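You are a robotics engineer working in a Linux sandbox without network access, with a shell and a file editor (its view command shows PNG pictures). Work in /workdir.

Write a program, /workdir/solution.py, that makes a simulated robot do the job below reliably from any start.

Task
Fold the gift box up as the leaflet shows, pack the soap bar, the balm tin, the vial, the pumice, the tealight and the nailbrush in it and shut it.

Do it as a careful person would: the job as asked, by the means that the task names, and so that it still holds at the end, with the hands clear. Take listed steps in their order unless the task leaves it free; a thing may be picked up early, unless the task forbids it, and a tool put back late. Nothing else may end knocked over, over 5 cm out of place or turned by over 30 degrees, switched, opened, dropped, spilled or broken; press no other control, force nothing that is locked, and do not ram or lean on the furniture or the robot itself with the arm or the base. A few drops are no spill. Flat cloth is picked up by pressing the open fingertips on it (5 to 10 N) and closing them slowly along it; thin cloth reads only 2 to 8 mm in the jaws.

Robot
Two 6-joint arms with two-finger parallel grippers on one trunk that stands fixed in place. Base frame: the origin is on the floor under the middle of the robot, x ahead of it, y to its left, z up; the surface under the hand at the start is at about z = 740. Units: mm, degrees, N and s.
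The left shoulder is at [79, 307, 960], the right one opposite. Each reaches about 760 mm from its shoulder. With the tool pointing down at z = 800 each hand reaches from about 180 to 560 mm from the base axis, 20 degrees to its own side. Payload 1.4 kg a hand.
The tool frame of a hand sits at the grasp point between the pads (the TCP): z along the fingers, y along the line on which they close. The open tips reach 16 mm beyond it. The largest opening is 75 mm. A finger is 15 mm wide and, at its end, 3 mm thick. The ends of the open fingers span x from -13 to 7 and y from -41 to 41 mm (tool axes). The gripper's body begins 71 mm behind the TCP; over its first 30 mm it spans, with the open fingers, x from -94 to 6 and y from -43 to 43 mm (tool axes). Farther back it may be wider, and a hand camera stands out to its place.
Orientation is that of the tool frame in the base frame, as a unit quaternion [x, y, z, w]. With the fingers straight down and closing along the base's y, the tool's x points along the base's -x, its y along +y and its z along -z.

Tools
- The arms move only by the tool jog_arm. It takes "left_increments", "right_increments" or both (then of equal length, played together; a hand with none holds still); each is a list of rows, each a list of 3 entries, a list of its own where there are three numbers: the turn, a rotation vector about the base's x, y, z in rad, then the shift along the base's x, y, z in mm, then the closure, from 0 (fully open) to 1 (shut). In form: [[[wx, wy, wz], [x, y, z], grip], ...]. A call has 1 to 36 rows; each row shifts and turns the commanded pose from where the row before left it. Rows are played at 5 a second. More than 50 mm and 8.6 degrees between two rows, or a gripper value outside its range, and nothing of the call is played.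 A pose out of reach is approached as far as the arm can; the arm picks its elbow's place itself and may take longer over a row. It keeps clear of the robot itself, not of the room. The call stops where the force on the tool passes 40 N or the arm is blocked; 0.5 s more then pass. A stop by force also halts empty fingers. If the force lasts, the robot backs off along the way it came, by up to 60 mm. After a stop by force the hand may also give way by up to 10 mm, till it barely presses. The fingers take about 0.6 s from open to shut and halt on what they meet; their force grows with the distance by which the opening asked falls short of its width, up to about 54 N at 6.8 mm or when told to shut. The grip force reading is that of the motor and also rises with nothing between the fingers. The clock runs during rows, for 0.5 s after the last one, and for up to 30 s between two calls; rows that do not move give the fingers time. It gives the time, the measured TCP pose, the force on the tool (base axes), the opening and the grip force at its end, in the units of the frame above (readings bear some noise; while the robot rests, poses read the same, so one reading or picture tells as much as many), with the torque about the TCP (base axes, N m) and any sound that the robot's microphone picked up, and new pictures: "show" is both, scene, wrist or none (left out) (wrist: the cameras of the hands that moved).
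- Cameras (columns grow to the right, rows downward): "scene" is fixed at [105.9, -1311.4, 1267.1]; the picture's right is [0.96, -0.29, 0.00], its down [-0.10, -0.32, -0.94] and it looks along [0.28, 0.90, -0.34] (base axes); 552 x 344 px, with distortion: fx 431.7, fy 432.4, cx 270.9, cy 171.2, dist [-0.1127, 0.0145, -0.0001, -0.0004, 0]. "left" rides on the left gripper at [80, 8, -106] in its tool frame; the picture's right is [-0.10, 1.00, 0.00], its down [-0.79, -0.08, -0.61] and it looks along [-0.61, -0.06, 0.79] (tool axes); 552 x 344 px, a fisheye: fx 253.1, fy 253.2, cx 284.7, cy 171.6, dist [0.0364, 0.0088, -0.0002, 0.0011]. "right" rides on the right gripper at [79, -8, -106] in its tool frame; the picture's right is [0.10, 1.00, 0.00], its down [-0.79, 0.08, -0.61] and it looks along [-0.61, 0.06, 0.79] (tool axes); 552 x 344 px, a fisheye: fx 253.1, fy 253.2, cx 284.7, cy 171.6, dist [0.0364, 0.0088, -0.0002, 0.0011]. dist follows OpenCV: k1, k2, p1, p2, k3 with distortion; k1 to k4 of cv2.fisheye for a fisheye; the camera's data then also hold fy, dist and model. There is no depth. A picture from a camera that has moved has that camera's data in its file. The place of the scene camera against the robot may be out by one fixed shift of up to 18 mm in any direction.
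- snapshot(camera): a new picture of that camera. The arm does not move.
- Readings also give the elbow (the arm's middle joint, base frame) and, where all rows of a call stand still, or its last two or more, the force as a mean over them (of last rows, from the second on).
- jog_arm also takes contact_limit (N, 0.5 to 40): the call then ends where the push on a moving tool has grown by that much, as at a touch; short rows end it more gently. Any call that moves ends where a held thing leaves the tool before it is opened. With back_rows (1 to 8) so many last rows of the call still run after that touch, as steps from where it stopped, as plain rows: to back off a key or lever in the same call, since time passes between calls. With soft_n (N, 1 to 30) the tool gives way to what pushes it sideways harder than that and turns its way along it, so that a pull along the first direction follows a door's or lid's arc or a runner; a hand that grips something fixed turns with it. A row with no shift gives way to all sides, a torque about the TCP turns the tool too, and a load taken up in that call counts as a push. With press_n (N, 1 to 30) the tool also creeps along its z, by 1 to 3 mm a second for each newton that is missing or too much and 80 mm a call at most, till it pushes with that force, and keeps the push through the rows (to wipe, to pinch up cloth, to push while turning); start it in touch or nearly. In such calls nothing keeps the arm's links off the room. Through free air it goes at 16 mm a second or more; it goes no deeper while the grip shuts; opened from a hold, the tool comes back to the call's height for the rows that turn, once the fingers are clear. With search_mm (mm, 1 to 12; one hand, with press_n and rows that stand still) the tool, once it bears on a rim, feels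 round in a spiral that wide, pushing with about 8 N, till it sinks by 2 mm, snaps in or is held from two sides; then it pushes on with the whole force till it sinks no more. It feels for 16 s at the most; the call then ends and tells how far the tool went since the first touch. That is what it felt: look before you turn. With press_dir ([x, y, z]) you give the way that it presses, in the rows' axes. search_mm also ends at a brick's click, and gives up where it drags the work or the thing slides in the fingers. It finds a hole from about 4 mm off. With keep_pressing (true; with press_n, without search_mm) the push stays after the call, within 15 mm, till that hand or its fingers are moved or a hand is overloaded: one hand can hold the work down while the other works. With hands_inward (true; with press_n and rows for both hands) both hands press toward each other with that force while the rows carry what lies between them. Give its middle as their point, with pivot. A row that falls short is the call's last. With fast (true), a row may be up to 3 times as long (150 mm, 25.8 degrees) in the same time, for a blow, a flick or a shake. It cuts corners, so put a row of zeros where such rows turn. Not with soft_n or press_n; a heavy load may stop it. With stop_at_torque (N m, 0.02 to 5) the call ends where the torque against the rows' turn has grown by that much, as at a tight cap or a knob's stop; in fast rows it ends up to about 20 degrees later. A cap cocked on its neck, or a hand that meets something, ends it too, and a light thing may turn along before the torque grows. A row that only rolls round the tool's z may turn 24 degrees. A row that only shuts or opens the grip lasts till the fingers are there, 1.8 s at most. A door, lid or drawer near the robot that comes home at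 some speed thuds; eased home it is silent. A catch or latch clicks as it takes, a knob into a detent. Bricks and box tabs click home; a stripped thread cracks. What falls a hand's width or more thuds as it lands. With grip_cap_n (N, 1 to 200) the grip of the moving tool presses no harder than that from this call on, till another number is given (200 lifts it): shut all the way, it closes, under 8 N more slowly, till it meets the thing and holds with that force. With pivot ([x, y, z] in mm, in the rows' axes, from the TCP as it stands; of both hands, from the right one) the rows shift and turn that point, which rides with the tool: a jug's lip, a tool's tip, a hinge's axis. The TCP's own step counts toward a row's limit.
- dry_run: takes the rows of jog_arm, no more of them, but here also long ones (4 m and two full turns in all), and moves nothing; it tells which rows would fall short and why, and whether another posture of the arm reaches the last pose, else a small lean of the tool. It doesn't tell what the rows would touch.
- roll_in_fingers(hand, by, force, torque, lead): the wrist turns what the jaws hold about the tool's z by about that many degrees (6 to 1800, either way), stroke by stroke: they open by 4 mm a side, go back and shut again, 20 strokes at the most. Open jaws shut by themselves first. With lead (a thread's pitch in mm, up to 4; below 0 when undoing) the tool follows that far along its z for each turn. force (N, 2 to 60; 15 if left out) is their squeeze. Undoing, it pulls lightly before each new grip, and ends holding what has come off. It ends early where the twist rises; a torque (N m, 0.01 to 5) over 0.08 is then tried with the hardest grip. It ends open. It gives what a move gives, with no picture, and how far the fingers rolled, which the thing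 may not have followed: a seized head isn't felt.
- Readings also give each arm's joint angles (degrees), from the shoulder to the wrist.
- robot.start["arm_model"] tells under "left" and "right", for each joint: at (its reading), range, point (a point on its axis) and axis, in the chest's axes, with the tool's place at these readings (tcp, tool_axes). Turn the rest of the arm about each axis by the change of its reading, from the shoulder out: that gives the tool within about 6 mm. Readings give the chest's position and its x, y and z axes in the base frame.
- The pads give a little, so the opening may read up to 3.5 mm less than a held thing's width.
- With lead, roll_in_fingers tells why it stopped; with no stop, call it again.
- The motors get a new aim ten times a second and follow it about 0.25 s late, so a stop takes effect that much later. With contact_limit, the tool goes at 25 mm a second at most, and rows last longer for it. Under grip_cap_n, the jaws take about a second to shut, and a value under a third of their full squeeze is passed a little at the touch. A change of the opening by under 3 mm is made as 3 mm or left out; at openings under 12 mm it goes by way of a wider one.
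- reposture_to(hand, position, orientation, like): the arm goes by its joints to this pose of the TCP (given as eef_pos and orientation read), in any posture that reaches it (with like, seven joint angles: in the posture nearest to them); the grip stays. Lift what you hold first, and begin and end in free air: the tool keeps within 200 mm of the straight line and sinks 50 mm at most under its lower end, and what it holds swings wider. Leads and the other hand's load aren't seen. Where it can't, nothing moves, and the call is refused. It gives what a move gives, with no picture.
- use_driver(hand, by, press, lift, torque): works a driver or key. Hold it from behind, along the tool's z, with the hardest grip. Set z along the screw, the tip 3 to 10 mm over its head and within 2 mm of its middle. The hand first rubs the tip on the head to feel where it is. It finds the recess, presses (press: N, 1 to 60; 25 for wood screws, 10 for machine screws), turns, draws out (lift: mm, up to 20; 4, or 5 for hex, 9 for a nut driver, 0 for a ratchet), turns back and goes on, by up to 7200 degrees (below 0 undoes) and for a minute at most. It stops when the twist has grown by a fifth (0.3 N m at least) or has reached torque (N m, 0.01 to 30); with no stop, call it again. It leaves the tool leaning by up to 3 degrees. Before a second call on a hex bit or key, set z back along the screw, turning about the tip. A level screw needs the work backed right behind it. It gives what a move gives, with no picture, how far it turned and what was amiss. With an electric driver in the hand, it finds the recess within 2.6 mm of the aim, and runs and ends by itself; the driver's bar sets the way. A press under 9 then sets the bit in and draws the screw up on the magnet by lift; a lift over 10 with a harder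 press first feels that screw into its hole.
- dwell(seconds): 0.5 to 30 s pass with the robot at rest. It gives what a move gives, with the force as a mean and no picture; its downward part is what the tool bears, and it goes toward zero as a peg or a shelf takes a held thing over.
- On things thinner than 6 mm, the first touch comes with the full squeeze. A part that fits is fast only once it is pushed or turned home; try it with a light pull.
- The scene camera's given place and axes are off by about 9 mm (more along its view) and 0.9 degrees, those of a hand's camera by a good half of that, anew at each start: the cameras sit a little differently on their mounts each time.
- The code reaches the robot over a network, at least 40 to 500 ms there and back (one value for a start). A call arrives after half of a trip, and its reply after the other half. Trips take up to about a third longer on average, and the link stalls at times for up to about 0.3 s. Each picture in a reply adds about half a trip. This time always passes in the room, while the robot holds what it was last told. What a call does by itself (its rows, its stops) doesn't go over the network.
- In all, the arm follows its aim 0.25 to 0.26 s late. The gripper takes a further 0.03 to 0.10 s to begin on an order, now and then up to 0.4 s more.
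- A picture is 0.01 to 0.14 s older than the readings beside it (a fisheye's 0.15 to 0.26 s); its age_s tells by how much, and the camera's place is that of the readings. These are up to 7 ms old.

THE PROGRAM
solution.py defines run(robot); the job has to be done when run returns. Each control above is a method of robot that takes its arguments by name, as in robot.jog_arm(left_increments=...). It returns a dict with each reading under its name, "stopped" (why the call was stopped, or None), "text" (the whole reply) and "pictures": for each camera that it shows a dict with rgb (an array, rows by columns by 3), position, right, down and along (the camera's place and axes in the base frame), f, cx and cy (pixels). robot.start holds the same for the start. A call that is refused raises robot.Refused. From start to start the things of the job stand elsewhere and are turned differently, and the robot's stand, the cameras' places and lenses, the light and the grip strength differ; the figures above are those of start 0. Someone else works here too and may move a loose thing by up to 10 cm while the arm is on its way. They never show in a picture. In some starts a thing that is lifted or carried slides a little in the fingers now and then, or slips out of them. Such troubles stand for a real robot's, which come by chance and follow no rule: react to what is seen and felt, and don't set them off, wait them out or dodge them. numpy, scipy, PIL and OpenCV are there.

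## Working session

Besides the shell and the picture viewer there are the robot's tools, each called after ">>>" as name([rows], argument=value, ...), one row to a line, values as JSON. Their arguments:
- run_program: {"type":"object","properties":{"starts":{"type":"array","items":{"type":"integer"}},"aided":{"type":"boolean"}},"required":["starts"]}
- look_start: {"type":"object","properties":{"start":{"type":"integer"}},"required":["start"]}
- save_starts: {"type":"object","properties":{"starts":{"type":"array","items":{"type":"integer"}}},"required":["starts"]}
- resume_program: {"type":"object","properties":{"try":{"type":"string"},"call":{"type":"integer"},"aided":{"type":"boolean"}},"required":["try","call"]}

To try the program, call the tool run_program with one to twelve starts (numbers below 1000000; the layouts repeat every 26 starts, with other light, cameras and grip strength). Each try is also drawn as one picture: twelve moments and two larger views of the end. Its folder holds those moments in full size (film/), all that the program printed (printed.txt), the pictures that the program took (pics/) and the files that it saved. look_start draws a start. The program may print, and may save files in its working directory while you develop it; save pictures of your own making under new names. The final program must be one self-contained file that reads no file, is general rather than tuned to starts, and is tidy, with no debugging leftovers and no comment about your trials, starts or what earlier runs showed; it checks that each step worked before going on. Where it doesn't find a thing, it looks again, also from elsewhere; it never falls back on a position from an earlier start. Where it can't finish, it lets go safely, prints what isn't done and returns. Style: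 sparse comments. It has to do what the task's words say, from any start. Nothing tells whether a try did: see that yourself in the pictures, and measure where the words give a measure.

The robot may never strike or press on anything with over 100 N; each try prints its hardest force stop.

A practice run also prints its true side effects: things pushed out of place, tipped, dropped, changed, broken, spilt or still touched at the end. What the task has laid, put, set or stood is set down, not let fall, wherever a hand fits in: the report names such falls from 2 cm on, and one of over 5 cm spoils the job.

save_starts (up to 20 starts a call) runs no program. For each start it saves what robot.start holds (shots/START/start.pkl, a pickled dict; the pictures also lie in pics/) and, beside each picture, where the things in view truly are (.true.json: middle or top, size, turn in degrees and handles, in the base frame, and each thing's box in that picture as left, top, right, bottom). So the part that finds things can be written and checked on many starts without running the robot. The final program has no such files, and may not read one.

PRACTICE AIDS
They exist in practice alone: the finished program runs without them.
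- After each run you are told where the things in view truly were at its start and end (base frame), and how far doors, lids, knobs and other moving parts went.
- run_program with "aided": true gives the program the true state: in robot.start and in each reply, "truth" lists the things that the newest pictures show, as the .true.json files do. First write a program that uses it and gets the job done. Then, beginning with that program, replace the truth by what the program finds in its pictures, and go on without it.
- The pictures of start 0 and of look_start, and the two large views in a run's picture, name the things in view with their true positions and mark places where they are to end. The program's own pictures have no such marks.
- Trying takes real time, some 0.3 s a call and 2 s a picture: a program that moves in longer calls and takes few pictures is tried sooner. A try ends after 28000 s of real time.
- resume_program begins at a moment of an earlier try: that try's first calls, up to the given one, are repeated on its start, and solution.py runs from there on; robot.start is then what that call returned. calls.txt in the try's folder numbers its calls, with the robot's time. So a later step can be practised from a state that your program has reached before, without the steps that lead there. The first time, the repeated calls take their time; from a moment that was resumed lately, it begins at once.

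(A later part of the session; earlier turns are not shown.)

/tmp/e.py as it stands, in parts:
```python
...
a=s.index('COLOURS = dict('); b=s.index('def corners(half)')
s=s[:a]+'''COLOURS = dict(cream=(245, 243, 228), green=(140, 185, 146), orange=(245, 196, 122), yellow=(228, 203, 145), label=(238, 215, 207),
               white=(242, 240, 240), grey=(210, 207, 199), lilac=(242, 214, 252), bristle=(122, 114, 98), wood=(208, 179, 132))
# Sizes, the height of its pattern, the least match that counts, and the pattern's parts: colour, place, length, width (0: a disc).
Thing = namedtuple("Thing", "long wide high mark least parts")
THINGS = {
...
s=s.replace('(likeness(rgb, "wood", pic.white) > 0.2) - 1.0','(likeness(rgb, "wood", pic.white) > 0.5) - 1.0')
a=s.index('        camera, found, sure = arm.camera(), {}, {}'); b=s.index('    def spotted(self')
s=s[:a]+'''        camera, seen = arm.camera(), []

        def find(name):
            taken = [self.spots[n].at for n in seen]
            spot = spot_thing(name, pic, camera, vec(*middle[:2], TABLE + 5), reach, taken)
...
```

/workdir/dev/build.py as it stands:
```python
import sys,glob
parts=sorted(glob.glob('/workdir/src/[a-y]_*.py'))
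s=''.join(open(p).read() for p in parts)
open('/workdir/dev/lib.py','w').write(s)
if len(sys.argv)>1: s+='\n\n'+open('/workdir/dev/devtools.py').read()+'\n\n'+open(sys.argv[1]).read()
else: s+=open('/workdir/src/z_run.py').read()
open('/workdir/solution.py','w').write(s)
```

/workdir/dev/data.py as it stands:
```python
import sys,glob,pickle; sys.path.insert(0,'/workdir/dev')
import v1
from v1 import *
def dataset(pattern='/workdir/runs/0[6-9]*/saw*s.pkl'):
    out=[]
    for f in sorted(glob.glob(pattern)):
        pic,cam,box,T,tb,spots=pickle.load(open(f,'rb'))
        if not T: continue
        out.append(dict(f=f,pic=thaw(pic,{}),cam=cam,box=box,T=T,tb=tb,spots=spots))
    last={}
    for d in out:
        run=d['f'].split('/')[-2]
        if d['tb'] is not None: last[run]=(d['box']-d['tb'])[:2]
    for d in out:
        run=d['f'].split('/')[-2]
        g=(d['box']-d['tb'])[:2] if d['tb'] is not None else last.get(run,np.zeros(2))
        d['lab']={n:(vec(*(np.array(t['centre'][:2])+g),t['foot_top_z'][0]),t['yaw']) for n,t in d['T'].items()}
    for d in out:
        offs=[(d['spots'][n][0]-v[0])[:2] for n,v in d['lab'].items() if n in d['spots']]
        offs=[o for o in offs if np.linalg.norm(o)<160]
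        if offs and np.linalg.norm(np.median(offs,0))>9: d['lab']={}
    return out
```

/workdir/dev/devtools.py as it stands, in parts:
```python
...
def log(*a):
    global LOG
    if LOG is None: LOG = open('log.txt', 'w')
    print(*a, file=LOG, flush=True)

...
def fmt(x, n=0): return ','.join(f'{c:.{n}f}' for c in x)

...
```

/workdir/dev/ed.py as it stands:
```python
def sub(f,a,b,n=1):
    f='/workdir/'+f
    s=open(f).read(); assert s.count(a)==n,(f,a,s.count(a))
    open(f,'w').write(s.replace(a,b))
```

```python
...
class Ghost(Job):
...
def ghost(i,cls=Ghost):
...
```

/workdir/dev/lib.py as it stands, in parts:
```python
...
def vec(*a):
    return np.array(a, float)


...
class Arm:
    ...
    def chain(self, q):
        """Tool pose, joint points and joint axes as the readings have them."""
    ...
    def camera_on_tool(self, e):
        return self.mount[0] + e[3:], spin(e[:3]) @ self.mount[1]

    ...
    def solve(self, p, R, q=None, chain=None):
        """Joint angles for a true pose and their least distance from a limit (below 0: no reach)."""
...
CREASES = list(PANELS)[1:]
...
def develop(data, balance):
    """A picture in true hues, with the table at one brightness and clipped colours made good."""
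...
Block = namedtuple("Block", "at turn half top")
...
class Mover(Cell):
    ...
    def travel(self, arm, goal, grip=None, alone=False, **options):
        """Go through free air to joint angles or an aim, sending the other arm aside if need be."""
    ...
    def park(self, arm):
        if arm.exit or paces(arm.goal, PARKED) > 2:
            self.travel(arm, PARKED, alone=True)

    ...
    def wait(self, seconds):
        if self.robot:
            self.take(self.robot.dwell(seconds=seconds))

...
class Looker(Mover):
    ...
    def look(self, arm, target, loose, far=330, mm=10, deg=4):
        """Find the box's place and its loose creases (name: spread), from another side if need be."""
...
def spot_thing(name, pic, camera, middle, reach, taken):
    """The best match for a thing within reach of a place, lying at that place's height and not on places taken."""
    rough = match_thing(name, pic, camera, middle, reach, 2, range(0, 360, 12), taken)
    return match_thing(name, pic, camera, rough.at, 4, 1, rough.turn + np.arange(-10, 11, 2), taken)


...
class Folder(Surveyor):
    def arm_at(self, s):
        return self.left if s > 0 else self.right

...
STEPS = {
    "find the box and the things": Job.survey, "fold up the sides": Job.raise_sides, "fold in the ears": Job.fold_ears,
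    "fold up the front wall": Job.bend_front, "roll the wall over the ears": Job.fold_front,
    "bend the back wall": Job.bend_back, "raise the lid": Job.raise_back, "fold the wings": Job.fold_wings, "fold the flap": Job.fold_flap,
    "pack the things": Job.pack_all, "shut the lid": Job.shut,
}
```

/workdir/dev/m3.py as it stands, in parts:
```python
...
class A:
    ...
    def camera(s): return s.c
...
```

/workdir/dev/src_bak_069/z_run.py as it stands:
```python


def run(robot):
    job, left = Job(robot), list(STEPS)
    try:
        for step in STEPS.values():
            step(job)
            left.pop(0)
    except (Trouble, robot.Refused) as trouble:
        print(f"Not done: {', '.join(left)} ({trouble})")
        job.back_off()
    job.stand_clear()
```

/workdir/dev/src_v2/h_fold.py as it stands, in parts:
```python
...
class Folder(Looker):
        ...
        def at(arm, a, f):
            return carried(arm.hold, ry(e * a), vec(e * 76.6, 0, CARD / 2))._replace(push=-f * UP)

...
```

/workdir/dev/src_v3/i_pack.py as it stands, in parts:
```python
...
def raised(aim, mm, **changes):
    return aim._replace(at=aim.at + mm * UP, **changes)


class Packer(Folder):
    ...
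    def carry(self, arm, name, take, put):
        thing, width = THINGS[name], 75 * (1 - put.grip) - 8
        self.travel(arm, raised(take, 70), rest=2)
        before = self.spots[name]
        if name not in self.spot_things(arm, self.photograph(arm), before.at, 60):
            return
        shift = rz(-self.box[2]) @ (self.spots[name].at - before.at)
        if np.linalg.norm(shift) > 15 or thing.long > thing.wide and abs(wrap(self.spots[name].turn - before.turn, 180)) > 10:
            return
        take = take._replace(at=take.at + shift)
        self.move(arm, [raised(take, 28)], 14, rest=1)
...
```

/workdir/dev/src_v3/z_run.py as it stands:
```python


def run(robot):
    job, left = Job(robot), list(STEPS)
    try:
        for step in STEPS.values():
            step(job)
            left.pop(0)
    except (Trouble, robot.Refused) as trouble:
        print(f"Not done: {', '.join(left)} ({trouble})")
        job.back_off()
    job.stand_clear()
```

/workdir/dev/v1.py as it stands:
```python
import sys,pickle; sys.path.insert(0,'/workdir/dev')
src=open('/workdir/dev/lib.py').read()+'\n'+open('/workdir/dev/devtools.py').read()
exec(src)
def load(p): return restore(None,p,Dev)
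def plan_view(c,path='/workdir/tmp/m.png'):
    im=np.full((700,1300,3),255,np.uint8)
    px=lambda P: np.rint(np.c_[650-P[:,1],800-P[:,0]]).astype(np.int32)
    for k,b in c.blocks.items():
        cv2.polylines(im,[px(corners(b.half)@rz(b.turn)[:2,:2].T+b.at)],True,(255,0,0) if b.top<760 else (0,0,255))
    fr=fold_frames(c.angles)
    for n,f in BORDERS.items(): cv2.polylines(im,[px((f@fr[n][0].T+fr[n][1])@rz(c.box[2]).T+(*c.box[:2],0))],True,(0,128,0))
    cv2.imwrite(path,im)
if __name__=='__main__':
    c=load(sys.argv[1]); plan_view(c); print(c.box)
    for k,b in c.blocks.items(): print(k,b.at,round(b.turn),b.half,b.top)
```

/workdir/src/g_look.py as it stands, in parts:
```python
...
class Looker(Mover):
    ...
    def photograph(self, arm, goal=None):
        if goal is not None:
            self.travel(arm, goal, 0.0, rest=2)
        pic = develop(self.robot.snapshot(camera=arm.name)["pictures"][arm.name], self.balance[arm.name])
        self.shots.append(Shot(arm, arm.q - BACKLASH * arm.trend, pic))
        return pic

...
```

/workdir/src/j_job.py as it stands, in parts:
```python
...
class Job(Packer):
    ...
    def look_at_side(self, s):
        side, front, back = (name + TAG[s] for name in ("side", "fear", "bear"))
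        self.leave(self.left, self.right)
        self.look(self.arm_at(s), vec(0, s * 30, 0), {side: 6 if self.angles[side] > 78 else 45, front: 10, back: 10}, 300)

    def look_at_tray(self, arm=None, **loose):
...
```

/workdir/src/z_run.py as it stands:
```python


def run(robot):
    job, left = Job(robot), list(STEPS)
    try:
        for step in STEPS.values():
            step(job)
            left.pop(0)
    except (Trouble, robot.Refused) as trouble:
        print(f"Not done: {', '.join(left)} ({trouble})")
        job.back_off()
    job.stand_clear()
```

```bash
cd /workdir; cat > dev/t30.py <<'EOF'
from data import *
import json
c=load('/workdir/runs/066_start39/08.state'); arm=c.left
print(arm.errors.round(2))
for f in sorted(glob.glob('/workdir/runs/066_start39/saw*s.pkl')):
    pic,cam,box,T,tb,spots=pickle.load(open(f,'rb'))
    n=int(f[-9:-5])
    if n>545: break
    j=glob.glob(f'/workdir/runs/066_start39/pics/{n:03d}_*.json')[0]; a=c.left if 'left' in j else c.right
    mp,mR=a.camera_on_tool(a.errors[14:]); R=cam[1]@mR.T; p=cam[0]-R@mp
    q,_=a.solve(p,R)
    pp,RR,points,axes=a.chain(q)
    lever = pp + RR @ (-40, 0, -100) - points[3:5]
    load_ = 0.011 * (lever[:, 0] * axes[3:5, 1] - lever[:, 1] * axes[3:5, 0])
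    J=json.load(open(j))
    print(n,a.name,q,load_.round(2),'cam',cam[0],cam[1][:,2].round(3).tolist(),J['position'],J['along'],J['age_s'])
EOF
cd dev; python t30.py | cut -c1-220 | tail -42
```

```text
[-0.1  1.4 -1.2  6.4 -0.7  0.8  0.   0.  -0.1 -0.8 -0.   8.4  1.5 -0.7  0.1  0.1  0.   0.1 -0.4 -0.8]Traceback (most recent call last):
  File "/workdir/dev/t30.py", line 9, in <module>
    j=glob.glob(f'/workdir/runs/066_start39/pics/{n:03d}_*.json')[0]; a=c.left if 'left' in j else c.right
      ~~~~~~~~~~~~~~~~~~~~~~~~~~~~~~~~~~~~~~~~~~~~~~~~~~~~~~~~~~~^^^
IndexError: list index out of range
```

```bash
cd /workdir; ls runs/066_start39/pics | grep png | tr '\n' ' ' | cut -c1-900; echo; ls runs/066_start39/saw*s.pkl | wc -l; grep -c snapshot runs/066_start39/calls.txt
```

```text
000_left.png 000_right.png 000_scene.png 002_left.png 005_left.png 007_right.png 010_right.png 012_left.png 015_left.png 018_left.png 020_left.png 023_left.png 025_left.png 029_right.png 032_right.png 034_right.png 037_right.png 039_right.png 042_right.png 044_right.png 047_left.png 049_right.png 053_right.png 082_right.png 139_left.png 151_right.png 168_right.png 198_left.png 214_right.png 240_right.png 258_left.png 274_left.png 306_left.png 320_left.png 335_right.png 352_left.png 370_right.png 387_right.png 403_right.png 420_left.png 445_left.png 448_right.png 450_right.png 468_right.png 470_right.png 472_right.png 474_right.png 476_right.png 478_right.png 480_right.png 482_right.png 484_right.png 501_right.png 504_right.png 506_right.png 524_right.png 527_left.png 529_left.png 546_left.png 548_left.png 550_left.png 569_left.png 571_left.png 573_left.png 575_left.png 577_left.png 579_l

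38
73
```

```bash
cd /workdir; cat > dev/t30.py <<'EOF'
from data import *
import json
c=load('/workdir/runs/066_start39/08.state')
snaps=[int(l.split()[0]) for l in open('/workdir/runs/066_start39/calls.txt') if 'snapshot' in l]
js=sorted(f for f in glob.glob('/workdir/runs/066_start39/pics/*.json') if '000_' not in f and 'true' not in f)
print(len(snaps),len(js))
M=dict(zip(snaps,js))
for f in sorted(glob.glob('/workdir/runs/066_start39/saw*s.pkl')):
    pic,cam,box,T,tb,spots=pickle.load(open(f,'rb'))
    n=int(f[-9:-5])
    if n>545: break
    j=M[n]; a=c.left if 'left' in j else c.right
    mp,mR=a.camera_on_tool(a.errors[14:]); R=cam[1]@mR.T; p=cam[0]-R@mp
    q,_=a.solve(p,R)
    pp,RR,points,axes=a.chain(q)
    lever = pp + RR @ (-40, 0, -100) - points[3:5]
    load_ = 0.011 * (lever[:, 0] * axes[3:5, 1] - lever[:, 1] * axes[3:5, 0])
    J=json.load(open(j))
    print(n,j[-13:-5],q,load_.round(2).tolist(),J['position'],J['along'],J['age_s'])
EOF
cd dev; python t30.py | cut -c1-220 | tail -42
```

```text
73 73
35 44_right [ 0.9 38.4 68.3 58.1 91.  -1.6] [0.36, -0.02] [411.4, -309.0, 992.9] [0.7919, 0.0708, -0.6065] 0.23
37 047_left [-3.7 36.  71.1 51.8 90.9 -1. ] [0.51, -0.01] [418.2, 330.8, 989.6] [0.8537, -0.0072, -0.5208] 0.213
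39 49_right [ 0.9 38.4 68.3 58.1 91.  -1.6] [0.36, -0.02] [411.3, -309.1, 993.0] [0.792, 0.0707, -0.6065] 0.247
397 48_right [-6.1 58.2 44.7 78.7 90.7 -2. ] [-0.09, -0.01] [427.3, -351.1, 973.3] [0.5881, 0.0078, -0.8088] 0.23
399 50_right [-7.  45.9 73.3 53.  97.4 37.9] [0.17, -0.07] [435.8, -284.3, 922.2] [0.5543, -0.5, -0.6655] 0.236
416 68_right [ 46.3  44.4  61.1  73.7  90.2 -36.6] [-0.01, -0.03] [369.6, -91.0, 1006.5] [0.0238, 0.6184, -0.7855] 0.238
418 70_right [ 0.4 48.7 61.7 53.6 91.  -1.7] [0.38, -0.02] [448.0, -310.2, 942.7] [0.8004, 0.0656, -0.5958] 0.23
420 72_right [ 0.4 38.2 68.9 57.1 91.  -1.7] [0.37, -0.02] [413.7, -310.3, 991.1] [0.7982, 0.0656, -0.5989] 0.225
422 74_right [ 0.5 49.  61.7 53.7 90.9 -1.5] [0.37, -0.02] [447.7, -308.4, 940.7] [0.7958, 0.0695, -0.6016] 0.223
424 76_right [ 0.4 38.  69.5 57.1 90.9 -1.6] [0.37, -0.02] [411.7, -309.9, 990.5] [0.7948, 0.067, -0.6032] 0.244
426 78_right [ 0.4 49.  61.9 53.5 90.9 -1.6] [0.37, -0.02] [447.7, -310.0, 940.5] [0.7973, 0.0667, -0.5999] 0.234
428 80_right [ 0.1 38.1 69.4 57.1 90.9 -1.7] [0.36, -0.02] [412.0, -312.7, 989.9] [0.795, 0.0643, -0.6033] 0.252
430 82_right [ 0.3 48.9 61.5 53.9 90.9 -1.5] [0.37, -0.02] [447.6, -308.9, 942.6] [0.7975, 0.067, -0.5996] 0.229
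432 84_right [  2.1  58.8  48.5  62.5 108.4  58.6] [0.24, -0.19] [513.6, -204.7, 908.4] [0.4933, -0.6963, -0.5213] 0.231
449 01_right [ 46.3  43.5  61.9  73.4  90.2 -36.8] [-0.0, -0.03] [369.0, -93.1, 1008.9] [0.0265, 0.6216, -0.7829] 0.226
451 04_right [ 5.7 46.9 71.2 31.2 91.4 -1.4] [0.75, -0.02] [478.6, -271.1, 900.2] [0.9162, 0.1433, -0.3744] 0.227
453 06_right [ 12.1  67.3  36.5  53.2 126.1  61.7] [0.53, -0.37] [565.9, -140.1, 867.1] [0.6206, -0.7633, -0.1798] 0.223
471 24_right [ 46.3  43.9  61.6  73.2  90.4 -36.5] [-0.0, -0.03] [370.1, -92.6, 1006.9] [0.0329, 0.6208, -0.7833] 0.241
474 527_left [-3.5 47.9 61.  64.2 90.5 -1. ] [0.14, -0.0] [420.6, 330.8, 966.8] [0.7008, -0.0215, -0.713] 0.23
476 529_left [ -1.   39.2  82.3  52.   80.5 -84. ] [0.17, 0.08] [498.9, 417.5, 934.4] [0.0906, -0.7341, -0.6729] 0.21
492 546_left [ 47.5  39.9  67.   67.1  89.9 -33.7] [0.12, -0.02] [357.4, 84.6, 1005.0] [0.0765, -0.6747, -0.7341] 0.213
494 548_left [-3.2 46.8 63.3 48.6 90.7 -0.6] [0.52, -0.01] [456.3, 330.8, 943.5] [0.8558, -0.0067, -0.5173] 0.235
496 550_left [ -5.3  58.1  48.4  59.3  72.3 -65.6] [0.35, 0.18] [544.1, 437.0, 915.7] [0.4036, -0.7598, -0.5097] 0.24
514 569_left [ 47.6  38.8  68.8  66.   90.  -33.4] [0.14, -0.02] [353.7, 86.9, 1004.9] [0.0887, -0.6758, -0.7318] 0.235
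516 571_left [-3.6 45.4 72.  26.8 91.1 -0.6] [0.87, -0.01] [490.6, 336.7, 905.2] [0.958, 0.0107, -0.2864] 0.216
518 573_left [-3.1 62.1 44.5 37.2 94.2  5. ] [0.88, -0.04] [541.1, 325.6, 886.7] [0.9509, 0.1026, -0.2918] 0.241
520 575_left [-3.4 46.  70.9 27.2 91.1 -0.8] [0.87, -0.01] [496.1, 336.4, 907.3] [0.9612, 0.003, -0.2757] 0.213
522 577_left [-3.4 52.7 61.9 28.9 92.8  2.6] [0.88, -0.03] [517.4, 332.2, 891.6] [0.9597, 0.0668, -0.2731] 0.225
524 579_left [-3.7 46.4 70.9 27.3 90.9 -1. ] [0.86, -0.01] [492.2, 338.7, 902.7] [0.9559, 0.0027, -0.2937] 0.239
526 581_left [-3.4 62.4 41.7 38.3 93.7  4.6] [0.91, -0.03] [548.6, 329.1, 899.2] [0.9606, 0.0972, -0.2603] 0.231
528 583_left [-3.6 46.7 69.8 28.6 90.8 -0.8] [0.85, -0.01] [496.3, 337.9, 907.7] [0.9575, 0.002, -0.2884] 0.229
530 585_left [-3.9 33.3 83.1 28.8 90.8 -0.9] [0.84, -0.01] [445.0, 336.6, 945.5] [0.9526, 0.0046, -0.3041] 0.24
532 587_left [-3.8 46.4 69.7 27.6 90.8 -0.7] [0.88, -0.01] [496.6, 337.7, 907.3] [0.9606, 0.0036, -0.2778] 0.238
534 589_left [-3.  63.  42.1 37.6 94.   5. ] [0.9, -0.04] [545.5, 324.8, 889.9] [0.9545, 0.0982, -0.2813] 0.234
536 591_left [-3.7 45.9 70.6 27.5 90.6 -0.9] [0.87, -0.0] [494.8, 337.6, 908.5] [0.9607, 0.0001, -0.2778] 0.219
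538 593_left [-3.8 33.  83.9 27.9 90.6 -1. ] [0.85, -0.0] [444.4, 336.0, 943.6] [0.9545, 0.0006, -0.2986] 0.234
540 595_left [-3.8 46.4 69.2 27.8 90.6 -0.8] [0.88, -0.0] [498.0, 338.2, 908.9] [0.9618, 0.0009, -0.2739] 0.216
542 597_left [-3.1 62.6 41.3 38.5 94.1  4.8] [0.91, -0.04] [548.4, 326.1, 898.7] [0.9592, 0.0996, -0.2644] 0.232
```

```bash
cd /workdir; cat > dev/e36.py <<'EOF'
UPTO=1
def after(c):
    arm=c.left; name='soap bar'; at=c.spots[name].at.copy()
    c.park(c.right)
    A,B=vec(-3.6,46,70.9,27.2,91,-0.8),vec(-3.1,62.3,42.5,37.6,94,5)
    def shot(tag):
        r=c.robot.snapshot(camera='left'); pic=develop(r['pictures']['left'],c.balance['left'])
        s=spot_thing(name,pic,arm.camera(),at,80,[])
        log(tag,'t',r.get('time'),'jog q',fmt(arm.q,2),'snap q',r.get('left_joint angles'),'soap',fmt(s.at-at),f'{s.score:.2f}',r['pictures']['left'].get('age_s'))
    for k in range(2):
        for q in (A,B):
            c.travel(arm,q,0.0,rest=2); log('goal',q,c.reply['time'])
            shot('a'); shot('b'); c.wait(0.5); shot('c'); c.wait(1); shot('d')
EOF
python dev/build.py dev/e36.py
```

```text
(no output)
```

>>> run_program(starts=[39], aided=true)

```text
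start 39: the program ran to its end; ended at 103 s after 67 calls; force stops 0; side effects: none; picture: runs/070_start39/film.png
truly, at the start (base frame, mm): gift box middle [460.0, 27.0, 741.0], turned -61.0 degrees; soap bar middle [678.0, 344.0, 757.0], turned 100.0 degrees; gift box inside top [461.0, 27.0, 743.0], turned -61.0 degrees; balm tin middle [593.0, 335.0, 757.0], turned 86.0 degrees; vial middle [509.0, 326.0, 757.0], turned 93.0 degrees; pumice middle [652.0, -252.0, 757.0], turned -62.0 degrees; tealight middle [583.0, -301.0, 756.0], turned -54.0 degrees; nailbrush middle [513.0, -350.0, 757.0], turned -48.0 degrees; muslin middle [605.0, -553.0, 754.0], its own corners [[594.0, -483.0, 741.0], [540.0, -528.0, 741.0], [634.0, -591.0, 767.0], [679.0, -521.0, 741.0]], 22% lying open; brush board middle [583.0, -301.0, 744.0], turned -54.0 degrees; yellow t-shirt middle [592.0, 581.0, 773.0], its own corners (two of the hem, then the upper outer ends) [[607.0, 625.0, 741.0], [612.0, 570.0, 741.0], [611.0, 482.0, 741.0], [541.0, 626.0, 741.0]], the middle of its top edge [590.0, 551.0, 797.0], 19% lying open; gift box left side middle [397.0, 141.0, 741.0], turned to 0.0 degrees (shut 90.0, open 0.0); gift box left back ear middle [485.0, 190.0, 741.0], turned to 0.0 degrees (shut 90.0, open 0.0); soap board middle [593.0, 335.0, 744.0], turned 96.0 degrees; gift box right front ear middle [433.0, -138.0, 741.0], turned to -0.0 degrees (shut 90.0, open 0.0); gift box left front ear middle [307.0, 92.0, 741.0], turned to -0.0 degrees (shut 90.0, open 0.0)
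truly, at the end (base frame, mm): gift box middle [460.0, 27.0, 741.0], turned -61.0 degrees; soap bar middle [678.0, 344.0, 757.0], turned 100.0 degrees; gift box inside top [461.0, 27.0, 743.0], turned -61.0 degrees; balm tin middle [593.0, 335.0, 757.0], turned 86.0 degrees; vial middle [509.0, 326.0, 757.0], turned 93.0 degrees; pumice middle [652.0, -252.0, 757.0], turned -62.0 degrees; tealight middle [583.0, -301.0, 756.0], turned -54.0 degrees; nailbrush middle [513.0, -350.0, 757.0], turned -48.0 degrees; gift box left back ear middle [485.0, 190.0, 741.0], turned to 0.0 degrees (shut 90.0, open 0.0); gift box left side middle [397.0, 141.0, 741.0], turned to 0.0 degrees (shut 90.0, open 0.0); gift box right front ear middle [433.0, -138.0, 741.0], turned to -0.0 degrees (shut 90.0, open 0.0); brush board middle [583.0, -301.0, 744.0], turned -54.0 degrees; soap board middle [593.0, 335.0, 744.0], turned 96.0 degrees; gift box left front ear middle [307.0, 92.0, 741.0], turned to -0.0 degrees (shut 90.0, open 0.0); gift box left lid wing middle [577.0, 229.0, 741.0], turned to 0.0 degrees (shut 90.0, open 0.0); gift box inner wall middle [323.0, -49.0, 741.0], turned to -0.0 degrees (shut 90.0, open 0.0)
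truly, parts that move: gift box left side turns from 90 (shut) to 0 (open) degrees: 0 at the start, 0 to 0 on the way, 0 at the end; gift box left back ear turns from 90 (shut) to 0 (open) degrees: 0 at the start, 0 to 0 on the way, 0 at the end; gift box right front ear turns from 90 (shut) to 0 (open) degrees: -0 at the start, -0 to -0 on the way, -0 at the end; gift box left front ear turns from 90 (shut) to 0 (open) degrees: -0 at the start, -0 to -0 on the way, -0 at the end; gift box front wall turns from 90 (shut) to 0 (open) degrees: -0 at the start, -0 to -0 on the way, -0 at the end; gift box wall top turns from 90 (shut) to 0 (open) degrees: -0 at the start, -0 to -0 on the way, -0 at the end; gift box inner wall turns from 90 (shut) to 0 (open) degrees: -0 at the start, -0 to -0 on the way, -0 at the end; gift box left lid wing turns from 90 (shut) to 0 (open) degrees: 0 at the start, 0 to 0 on the way, 0 at the end
0:c37t72
```

```bash
cd /workdir; tail -22 runs/070_start39/log.txt | cut -c1-220
```

```text
CHECKPOINT 00 call 37
cpu 8 angles front=0 top=0 inner=0 back=0 lid=0 flap=0 sideL=0 fearL=0 bearL=0 wingL=0 sideR=0 fearR=0 bearR=0 wingR=0
goal [-3.6 46.  70.9 27.2 91.  -0.8] 77.6
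a t None jog q -4.01,46.12,71.20,26.59,91.00,-1.60 snap q None soap -1,0,0 0.71 0.218
b t None jog q -4.01,46.12,71.20,26.59,91.00,-1.60 snap q None soap -1,0,0 0.70 0.236
c t None jog q -4.01,46.12,71.19,26.58,91.00,-1.60 snap q None soap -1,0,0 0.71 0.237
d t None jog q -4.01,46.12,71.18,26.58,91.00,-1.60 snap q None soap -1,0,0 0.72 0.214
goal [-3.1 62.3 42.5 37.6 94.   5. ] 83.4
a t None jog q -3.69,60.23,46.42,35.51,93.50,4.50 snap q None soap 27,1,0 0.46 0.226
b t None jog q -3.69,60.23,46.42,35.51,93.50,4.50 snap q None soap 0,-1,0 0.70 0.211
c t None jog q -3.69,60.23,45.92,35.50,93.50,4.50 snap q None soap 1,-1,0 0.70 0.215
d t None jog q -3.68,60.25,45.84,35.52,93.49,4.50 snap q None soap 1,-1,0 0.70 0.235
goal [-3.6 46.  70.9 27.2 91.  -0.8] 89.2
a t None jog q -3.83,46.04,70.03,28.01,90.91,-0.90 snap q None soap -26,-1,0 0.57 0.237
b t None jog q -3.83,46.04,70.03,28.01,90.91,-0.90 snap q None soap 5,0,0 0.70 0.239
c t None jog q -3.82,46.05,70.53,28.01,90.90,-0.90 snap q None soap 1,0,0 0.71 0.24
d t None jog q -3.82,46.02,70.60,27.99,90.90,-0.90 snap q None soap 1,0,0 0.70 0.21
goal [-3.1 62.3 42.5 37.6 94.   5. ] 95.0
a t None jog q -3.31,61.84,42.83,37.22,93.90,4.70 snap q None soap 60,4,0 0.33 0.232
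b t None jog q -3.31,61.84,42.83,37.22,93.90,4.70 snap q None soap 29,2,0 0.47 0.237
c t None jog q -3.31,61.83,42.32,37.31,93.90,4.70 snap q None soap 3,0,0 0.70 0.231
d t None jog q -3.30,61.86,42.25,37.32,93.90,4.70 snap q None soap 3,-1,0 0.69 0.231
```

```bash
cd /workdir; python - <<'EOF'
import sys; sys.path.insert(0,'dev')
from ed import sub
sub('src/g_look.py','''            self.travel(arm, goal, 0.0, rest=2)
        pic = develop''','''            self.travel(arm, goal, 0.0)
        self.wait(1.3)
        pic = develop''')
sub('src/i_pack.py','self.travel(arm, raised(take, 70), rest=2)','self.travel(arm, raised(take, 70))')
EOF
python dev/build.py; grep -n "=====\|TROUBLE\|plan\| saw" runs/066_start35/log.txt | sed -n 14,80p | cut -c1-200; cd dev; python v1.py ../runs/066_start35/01.state
```

```text
20:===== 1 fold up the sides
21: saw 44 right 315,-169,-10 d-2.3,-0.4,-1.3 n165 1.00 
22: plan right [0] [0, 28, 0, -15, 30] 11
27: saw 66 right 315,-169,-10 d-2.0,-1.2,-1.2 n236 0.88 sideR=92±0.8(92) fearR=-19±4.0(-36) bearR=-36±0.6(-36)
28: plan left [0] [0, -45, 0, 0, 20] 14
41: saw 120 left 316,-169,-10 d-1.4,1.7,-1.1 n271 0.96 sideL=87±2.3(86) fearL=-13±0.8(-12) bearL=-12±0.7(-12)
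44:===== 2 fold in the ears
45: plan left [0, -10] None 12
47: plan right [-36, 139, 1, 0] None 139
52: plan right [81, 154, -1, -12] None 153
57: saw 141 right 316,-170,-10 d-2.1,0.4,-1.3 n210 0.85 sideL=90±0.7(88) sideR=91±2.3(87)
58:TROUBLE there is no place on the table where the hands have room t321 c141 box[318.0,-170.0,-9.0] 
59: saw 147 left 316,-169,-10 d-1.7,1.3,-1.3 n196 0.89 sideL=87±0.7(86) sideR=89±0.8(87)
60:TROUBLE there is no place on the table where the hands have room t343 c147 sideL=86
61: saw 149 left 316,-168,-10 d-1.6,1.6,-1.2 n206 0.89 sideL=87±0.7(86) sideR=88±0.8(87)
62:TROUBLE there is no place on the table where the hands have room t354 c149 
63: saw 151 left 317,-168,-10 d-1.4,1.8,-1.1 n210 0.85 sideL=87±0.7(86) sideR=88±0.8(87)
64:TROUBLE there is no place on the table where the hands have room t365 c151 
65: saw 153 left 317,-168,-10 d-1.5,1.8,-1.2 n179 0.72 sideL=87±0.7(86) sideR=88±0.8(87)
[ 315.6 -169.3  -10.1]
trunk [-145.    0.] 0 [300. 420.] 850
soap bar [363. 176.] 70 [27.5 18. ] 767.0
vial [520. 110.] 54 [30.5 15. ] 766.0
tealight [440. -47.] 0 [19. 19.] 756.0
pumice [ 516. -449.] 98 [28. 18.] 767.0
nailbrush [ 350. -493.] 110 [31. 14.] 767.0
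balm tin [442. 142.] 0 [20.5 20.5] 766.0
0 [436. 140.] 156 [130.  60.] 748.0
1 [ 428. -468.] 14 [130.  60.] 748.0
2 [541. 457.] 45 [121.4 103. ] 785.0
3 [541. 457.] 45 [96.4 78. ] 860.0
4 [ 498.5 -703.2] 86 [62.4 72.4] 785.0
5 [ 498.5 -703.2] 86 [37.4 47.4] 860.0
6 [ 838.6 -155.8] 88 [291.  150.2] 785.0
7 [ 838.6 -155.8] 88 [266.  125.2] 860.0
```

View /workdir/tmp/m.png

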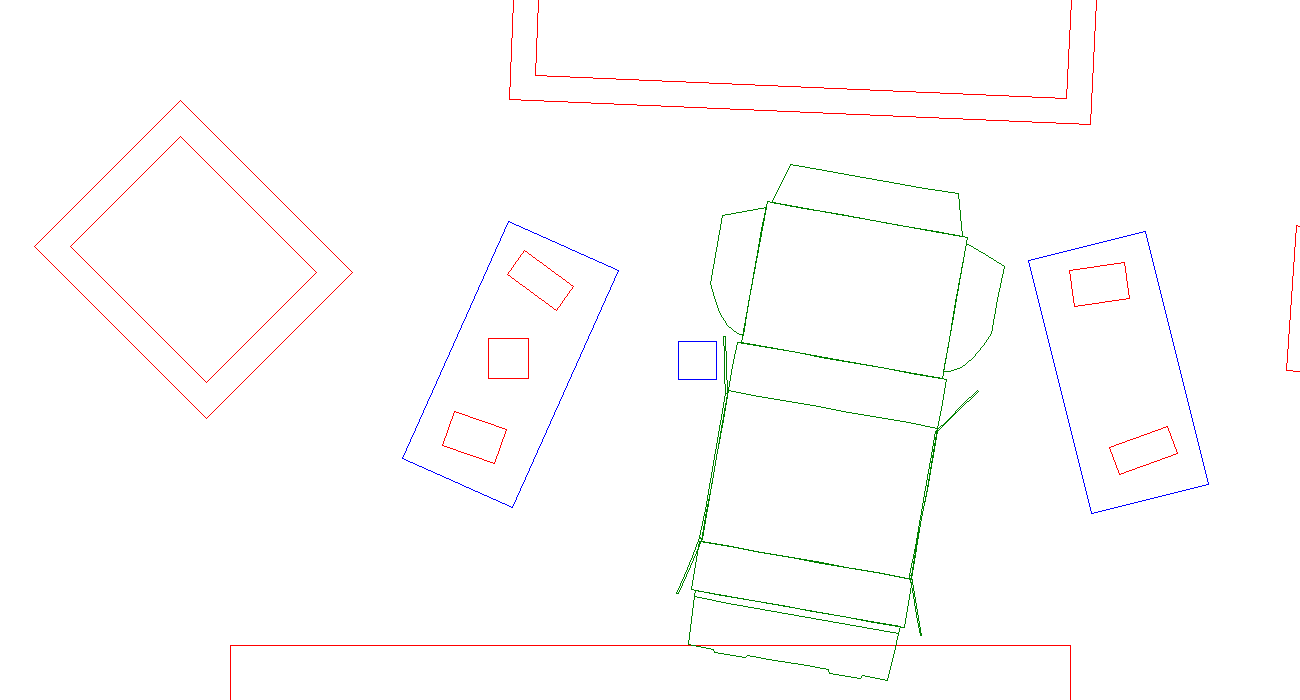

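```bash
cd /workdir/dev; cat gs.py | head -50; cat ghost.py | head -90
```

```text
import sys; sys.path.insert(0,'/workdir/dev')
from ghost import *
survey([int(a) for a in sys.argv[3:]] or range(26),int(sys.argv[1]),int(sys.argv[2]))
import os,sys,pickle,time,traceback; sys.path.insert(0,'/workdir/dev')
import numpy as np
from lib import *
import lib
np.set_printoptions(precision=0,suppress=True,linewidth=170)
LAY=pickle.load(open('/workdir/dev/layouts.pkl','rb'))
class Rob:
    def __init__(s,i): s.start=pickle.load(open(f'/workdir/shots/{i}/start.pkl','rb'))
class Ghost(Job):
    rows=0; notes=[]; pics=0; verbose=False
    def play(self,tracks,rest=0,show=None,**o):
        n=max(len(t) for t in tracks.values())+rest; self.rows+=n+2.5
        for arm,t in tracks.items():
            if t: arm.goal,arm.grip,arm.bias=t[-1]; arm.q=arm.goal.copy(); arm.width=75*(1-arm.grip)
        return {'stopped':None}
    def photograph(self,arm,goal=None):
        if goal is not None: self.travel(arm,goal,0.0,rest=2)
        self.pics+=1; self.shots=[Shot(arm,arm.q,None)]
    def glimpse_box(self,*a): pass
    def see_box(self,*a): return dict(share=1,count=100)
    def expect(self,*a): pass
    def wait(self,s): self.rows+=5*s
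    def lock_front(self,arm,pinch):
        r=self.robot; c=self.clicks
        try: super().lock_front(arm,pinch)
        except Trouble as e:
            if 'click' not in str(e): raise
            self.move(arm,[pinch._replace(at=pinch.at+60*UP,grip=None)],14)
    def carry(self,arm,name,take,put):
        super().carry(arm,name,take,put)
        d=heading(put.R[:,0])-heading(take.R[:,0]); s=self.spots[name]
        self.set_spot(name,Spot(self.to_world(put.at)[0],s.turn+d,1))
    def spot_things(self,arm,pic,middle,reach):
        return [n for n,s in self.spots.items() if np.abs(s.at-middle)[:2].max()<reach]
    def slide_box(self,way):
        self.notes=self.notes+[f"slide{way[-1]}"]; super().slide_box(way)
    def tell(self,tag,*a):
        if self.robot and tag.startswith('TROUBLE'): self.notes=self.notes+['!'+tag[8:50]]
        if self.robot and self.verbose and tag.startswith('reh'): print(tag)
    def note(self,arm,b):
        if self.robot: self.notes=self.notes+[f"{arm.name[0]}{b[0]:.0f}"]
def ghost(i,cls=Ghost):
    c=cls(Rob(i)); L=pickle.loads(pickle.dumps(LAY[i%26])); G=np.array(eval(os.environ.get('GAUGE','0,0')),float)
    L['shirt']=L['shirt']+G
    for x in [L['box'],*L['boards'],*L['items'].values()]: x[:2]+=G
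    c.box=L['box'].copy()
    c.boards=[Block(b[:2],b[2],BOARD,748) for b in L['boards']]
    at=L['shirt']+(198+146,-590)
    c.blocks.update(enumerate(c.boards+[Block(at,0,vec(146,250),TABLE+45),Block(at,0,vec(121,225),TABLE+120)]+[Block(p,0,vec(h,h),TABLE+z) for p in (L['shirt'],L['shirt']+(12,-1134)) for h,z in ((80,45),(55,120))]))
    for n,it in L['items'].items(): c.set_spot([k for k in THINGS if n in k or k in n][0],Spot(vec(*it[:2],748),it[2],1))
    return c
def survey(starts=range(26),first=1,last=99,cls=Ghost):
    for i in starts:
        c=ghost(i,cls); t=time.time(); b0=c.box.copy(); res='ok'
        try:
            for k,(n,f) in enumerate(STEPS.items()):
                if first<=k<=last: c.notes=c.notes+[f'|{k}']; t1=time.time(); f(c); c.notes=c.notes+[f'({time.time()-t1:.0f}s)']*(time.time()-t1>20)
        except Trouble as e: res='FAIL '+str(e)
        print(i,b0,res,f'{c.rows/5:.0f}s p{c.pics} cpu{time.time()-t:.0f}',' '.join(c.notes).replace('.','').replace('  ',' '),flush=True)
if __name__=='__main__': survey([int(a) for a in sys.argv[1:]])
```

```bash
cd /workdir/dev; cat > gr.py <<'EOF'
"""ghost from a state file: gr.py state first last [python statement]"""
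import sys; sys.path.insert(0,'/workdir/dev')
import v1, ghost, lib
from ghost import *
def from_state(path):
    s=v1.load(path); c=Ghost.__new__(Ghost); c.__dict__.update(s.__dict__); c.robot=object()
    for a in c.arms.values(): a.__class__=lib.Arm
    c.blocks={k:(lib.TRUNK if k=='trunk' else lib.Block(*b)) for k,b in c.blocks.items()}
    return c
if __name__=='__main__':
    c=from_state(sys.argv[1]); res='ok'; t=time.time()
    if len(sys.argv)>4: exec(sys.argv[4])
    try:
        for k,(n,f) in enumerate(STEPS.items()):
            if int(sys.argv[2])<=k<=int(sys.argv[3]): c.notes=c.notes+[f'|{k}']; f(c)
    except Trouble as e: res='FAIL '+str(e)
    print(res,f'cpu{time.time()-t:.0f}',' '.join(c.notes))
EOF
export OMP_NUM_THREADS=1; python gr.py ../runs/066_start35/01.state 2 3 & python gr.py ../runs/066_start35/01.state 2 10 "c.set_spot('tealight',Spot(vec(433,-471,748),0,1))"; wait
```

```text
ok cpu33 |2 slide[350. -80. -10.] l12 l12 r149 r12 l141 l153 l12 r79 r145 r12 l81 l148 |3 slide[370. -90.  -5.] l12 l12 |4 r11 |5 l12 |6 slide[340. -50.  -5.] l12 r23 l6 |7 r7 l9 l7 r11 |8 r41 l8 |9 r12 r10 r12 l9 l12 l8 |10 r27 l14
FAIL there is no place on the table where the hands have room cpu54 |2 l12 r139 r153 !there is no place on the table where the h !there is no place on the table where the h !there is no place on the table where the h !there is no place on the table where the h
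```

```bash
cd /workdir; python - <<'EOF'
import sys; sys.path.insert(0,'dev')
from ed import sub
sub('src/j_job.py','''        self.look(self.arm_at(s), vec(0, s * 30, 0), {side: 6 if self.angles[side] > 78 else 45, front: 10, back: 10}, 300)
''','''        fit = self.look(self.arm_at(s), vec(0, s * 30, 0), {side: 6 if self.angles[side] > 78 else 45, front: 10, back: 10}, 300)
        self.angles[front] = self.angles[back] = self.angles[min(front, back, key=fit["spread"].get)]
''')
sub('dev/ghost.py','return dict(share=1,count=100)','return dict(share=1,count=100,spread=dict.fromkeys(CREASES,1))')
EOF
python dev/build.py dev/e0.py; cd dev; OMP_NUM_THREADS=1 python gs.py 1 2 13 8
```

```text
13 [460.  27.  29.] ok 302s p9 cpu5 |1 r11 r0 l15 l0 |2 slide[350  0  0] l12 l12 r152 r12 l152 slide[380  0  0] l12 l12 r81 r148 r12 l81 l148
8 [ 401. -133.   16.] ok 302s p9 cpu5 |1 r11 r0 l15 l0 |2 slide[350 -30  0] l12 l12 r147 r12 l154 slide[370 -30  0] l12 l12 r86 r148 r12 l76 l147
```

>>> run_program(starts=[117,138,109,111,113,133,128,123,28,104,120,115], aided=true)

```text
start 117: the program ran to its end; ended at 341 s after 167 calls; force stops 0; side effects: none; picture: runs/071_start117/film.png
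truly, at the start (base frame, mm): gift box middle [460.0, 27.0, 741.0], turned -61.0 degrees; soap bar middle [678.0, 344.0, 757.0], turned 100.0 degrees; gift box inside top [461.0, 27.0, 743.0], turned -61.0 degrees; balm tin middle [593.0, 335.0, 757.0], turned 86.0 degrees; vial middle [509.0, 326.0, 757.0], turned 93.0 degrees; pumice middle [652.0, -252.0, 757.0], turned -62.0 degrees; tealight middle [583.0, -301.0, 756.0], turned -54.0 degrees; nailbrush middle [513.0, -350.0, 757.0], turned -48.0 degrees; yellow t-shirt middle [592.0, 581.0, 773.0], its own corners (two of the hem, then the upper outer ends) [[607.0, 625.0, 741.0], [612.0, 570.0, 741.0], [611.0, 482.0, 741.0], [541.0, 626.0, 741.0]], the middle of its top edge [590.0, 551.0, 797.0], 19% lying open; gift box left side middle [397.0, 141.0, 741.0], turned to 0.0 degrees (shut 90.0, open 0.0); muslin middle [605.0, -553.0, 754.0], its own corners [[594.0, -483.0, 741.0], [540.0, -528.0, 741.0], [634.0, -591.0, 767.0], [679.0, -521.0, 741.0]], 22% lying open; gift box left back ear middle [485.0, 190.0, 741.0], turned to 0.0 degrees (shut 90.0, open 0.0); soap board middle [593.0, 335.0, 744.0], turned 96.0 degrees; brush board middle [583.0, -301.0, 744.0], turned -54.0 degrees; gift box right front ear middle [433.0, -138.0, 741.0], turned to -0.0 degrees (shut 90.0, open 0.0); gift box left front ear middle [307.0, 92.0, 741.0], turned to -0.0 degrees (shut 90.0, open 0.0)
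truly, at the end (base frame, mm): gift box middle [463.0, 21.0, 741.0], turned -61.0 degrees; soap bar middle [678.0, 344.0, 757.0], turned 100.0 degrees; gift box inside top [465.0, 22.0, 743.0], turned -61.0 degrees; balm tin middle [593.0, 335.0, 757.0], turned 86.0 degrees; vial middle [509.0, 326.0, 757.0], turned 93.0 degrees; pumice middle [652.0, -252.0, 757.0], turned -62.0 degrees; tealight middle [583.0, -301.0, 756.0], turned -54.0 degrees; nailbrush middle [513.0, -350.0, 757.0], turned -48.0 degrees; gift box right front ear middle [429.0, -127.0, 765.0], turned to -7.3 degrees (shut 90.0, open 0.0); gift box left side middle [400.0, 136.0, 742.0], turned to 1.2 degrees (shut 90.0, open 0.0); gift box left back ear middle [488.0, 185.0, 742.0], turned to 0.1 degrees (shut 90.0, open 0.0); brush board middle [583.0, -301.0, 744.0], turned -54.0 degrees; soap board middle [593.0, 335.0, 744.0], turned 96.0 degrees; gift box left front ear middle [310.0, 86.0, 742.0], turned to 0.0 degrees (shut 90.0, open 0.0); gift box left lid wing middle [580.0, 224.0, 742.0], turned to 0.0 degrees (shut 90.0, open 0.0); gift box inner wall middle [327.0, -55.0, 742.0], turned to 0.0 degrees (shut 90.0, open 0.0)
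truly, parts that move: gift box left side turns from 90 (shut) to 0 (open) degrees: 0 at the start, 0 to 3.6 on the way, 1.2 at the end; gift box left back ear turns from 90 (shut) to 0 (open) degrees: 0 at the start, 0 to 0.1 on the way, 0.1 at the end; gift box right front ear turns from 90 (shut) to 0 (open) degrees: -0 at the start, -21.7 to -0 on the way, -7.3 at the end; gift box left front ear turns from 90 (shut) to 0 (open) degrees: -0 at the start, -0 to -0 on the way, 0 at the end; gift box front wall turns from 90 (shut) to 0 (open) degrees: -0 at the start, -0 to 0.1 on the way, 0.1 at the end; gift box wall top turns from 90 (shut) to 0 (open) degrees: -0 at the start, -0 to -0 on the way, 0 at the end; gift box inner wall turns from 90 (shut) to 0 (open) degrees: -0 at the start, -0 to -0 on the way, 0 at the end; gift box back wall turns from 90 (shut) to 0 (open) degrees: -0 at the start, -0 to 0.1 on the way, 0 at the end
  c93 TROUBLE a move was stopped: stopped in row 5 (left hand): the arm was blocked (hand on something outside); the commanded pose is now the measured one
  c114 TROUBLE a move was stopped: stopped in row 5 (left hand): the arm was blocked (hand on something outside); the commanded pose is now the measured one
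  c135 TROUBLE a move was stopped: stopped in row 5 (left hand): the arm was blocked (hand on something outside); the commanded pose is now the measured one
  c156 TROUBLE a move was stopped: stopped in row 5 (left hand): the arm was blocked (hand on something outside); the commanded pose is now the measured one
FAILED at 1 Trouble('a move was stopped: stopped in row 5 (left hand): the arm was blocked (hand on something outside); the commanded pose is now the measured one')
0:c55t100

start 138: the program ran to its end; ended at 1743 s after 682 calls; force stops 0; side effects: none; picture: runs/071_start138/film.png
truly, at the start (base frame, mm): gift box middle [401.0, -133.0, 741.0], turned -74.0 degrees; soap bar middle [419.0, 145.0, 757.0], turned 16.0 degrees; gift box inside top [403.0, -132.0, 743.0], turned -74.0 degrees; balm tin middle [402.0, 228.0, 757.0], turned 2.0 degrees; vial middle [385.0, 311.0, 757.0], turned 9.0 degrees; pumice middle [520.0, -343.0, 757.0], turned -23.0 degrees; tealight middle [499.0, -425.0, 756.0], turned -15.0 degrees; nailbrush middle [477.0, -507.0, 757.0], turned -9.0 degrees; gift box right front ear middle [340.0, -287.0, 741.0], turned to -0.0 degrees (shut 90.0, open 0.0); gift box right side middle [438.0, -259.0, 741.0], turned to 0.0 degrees (shut 90.0, open 0.0); gift box front wall middle [304.0, -161.0, 741.0], turned to -0.0 degrees (shut 90.0, open 0.0); gift box wall top middle [277.0, -169.0, 741.0], turned to -0.0 degrees (shut 90.0, open 0.0); gift box inner wall middle [251.0, -177.0, 741.0], turned to 0.0 degrees (shut 90.0, open 0.0); gift box left front ear middle [266.0, -36.0, 741.0], turned to -0.0 degrees (shut 90.0, open 0.0); gift box right back ear middle [535.0, -230.0, 741.0], turned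 to 0.0 degrees (shut 90.0, open 0.0); gift box left side middle [364.0, -7.0, 741.0], turned to 0.0 degrees (shut 90.0, open 0.0)
truly, at the end (base frame, mm): gift box middle [320.0, -36.0, 741.0], turned -93.0 degrees; soap bar middle [295.0, -37.0, 752.0], turned -2.0 degrees; gift box inside top [322.0, -36.0, 743.0], turned -93.0 degrees; balm tin middle [360.0, 23.0, 752.0], turned 89.0 degrees; vial middle [307.0, 22.0, 752.0], turned -2.0 degrees; pumice middle [356.0, -43.0, 752.0], turned -2.0 degrees; tealight middle [354.0, -98.0, 751.0], turned 105.0 degrees; nailbrush middle [293.0, -95.0, 752.0], turned -2.0 degrees; soap board middle [402.0, 228.0, 744.0], turned 12.0 degrees; yellow t-shirt middle [492.0, 481.0, 773.0], its own corners (two of the hem, then the upper outer ends) [[507.0, 525.0, 741.0], [512.0, 470.0, 741.0], [511.0, 382.0, 741.0], [441.0, 526.0, 741.0]], the middle of its top edge [490.0, 451.0, 797.0], 19% lying open; brush board middle [499.0, -425.0, 744.0], turned -15.0 degrees; gift box right lid wing middle [319.0, -139.0, 776.0], turned to 87.7 degrees (shut 90.0, open 0.0); gift box right side middle [315.0, -143.0, 766.0], turned to 89.5 degrees (shut 90.0, open 0.0); gift box right back ear middle [390.0, -118.0, 766.0], turned to 89.4 degrees (shut 90.0, open 0.0); gift box right front ear middle [243.0, -110.0, 766.0], turned to 89.6 degrees (shut 90.0, open 0.0); gift box left lid wing middle [328.0, 67.0, 776.0], turned to 87.7 degrees (shut 90.0, open 0.0)
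truly, parts that move: gift box right front ear turns from 90 (shut) to 0 (open) degrees: -0 at the start, -40.8 to 147.9 on the way, 89.6 at the end; gift box right side turns from 90 (shut) to 0 (open) degrees: 0 at the start, 0 to 150.1 on the way, 89.5 at the end; gift box front wall turns from 90 (shut) to 0 (open) degrees: -0 at the start, -0 to 90.3 on the way, 89.4 at the end; gift box wall top turns from 90 (shut) to 0 (open) degrees: -0 at the start, -0 to 98.1 on the way, 87.7 at the end; gift box inner wall turns from 90 (shut) to 0 (open) degrees: 0 at the start, 0 to 109.4 on the way, 91.5 at the end; gift box left front ear turns from 90 (shut) to 0 (open) degrees: -0 at the start, -48.4 to 148.1 on the way, 89.6 at the end; gift box right back ear turns from 90 (shut) to 0 (open) degrees: 0 at the start, -40.8 to 146.9 on the way, 89.4 at the end; gift box left side turns from 90 (shut) to 0 (open) degrees: 0 at the start, 0 to 152.1 on the way, 89.1 at the end
  c96 TROUBLE a move was stopped: stopped in row 5 (left hand): the arm was blocked (hand on something outside); the commanded pose is now the measured one
  c116 TROUBLE a move was stopped: stopped in row 5 (left hand): the arm was blocked (hand on something outside); the commanded pose is now the measured one
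  c137 TROUBLE a move was stopped: stopped in row 5 (left hand): the arm was blocked (hand on something outside); the commanded pose is now the measured one
  c425 TROUBLE the left hand does not feel the card between its fingers
0:c61t135 1:c170t419 2:c294t729 3:c311t776 4:c343t855 5:c357t898 6:c387t988 7:c448t1173 8:c471t1247 9:c638t1630 10:c681t1738

start 109: the program ran to its end; ended at 1274 s after 558 calls; force stops 0; side effects: none; picture: runs/071_start109/film.png
truly, at the start (base frame, mm): gift box middle [379.0, -36.0, 741.0], turned -122.0 degrees; soap bar middle [542.0, 309.0, 757.0], turned 130.0 degrees; gift box inside top [380.0, -37.0, 743.0], turned -122.0 degrees; balm tin middle [473.0, 259.0, 757.0], turned 116.0 degrees; vial middle [404.0, 210.0, 757.0], turned 123.0 degrees; pumice middle [522.0, -411.0, 757.0], turned -121.0 degrees; tealight middle [443.0, -377.0, 756.0], turned -113.0 degrees; nailbrush middle [365.0, -344.0, 757.0], turned -107.0 degrees; gift box right side middle [309.0, -147.0, 741.0], turned to 0.0 degrees (shut 90.0, open 0.0); gift box right front ear middle [223.0, -92.0, 741.0], turned to -0.0 degrees (shut 90.0, open 0.0); gift box right back ear middle [395.0, -200.0, 741.0], turned to 0.0 degrees (shut 90.0, open 0.0); yellow t-shirt middle [492.0, 531.0, 773.0], its own corners (two of the hem, then the upper outer ends) [[507.0, 575.0, 741.0], [512.0, 520.0, 741.0], [511.0, 432.0, 741.0], [441.0, 576.0, 741.0]], the middle of its top edge [490.0, 501.0, 797.0], 19% lying open; gift box front wall middle [293.0, 18.0, 741.0], turned to -0.0 degrees (shut 90.0, open 0.0); gift box back wall middle [465.0, -90.0, 741.0], turned to -0.0 degrees (shut 90.0, open 0.0); gift box wall top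 middle [269.0, 33.0, 741.0], turned to -0.0 degrees (shut 90.0, open 0.0); gift box inner wall middle [246.0, 47.0, 741.0], turned to -0.0 degrees (shut 90.0, open 0.0)
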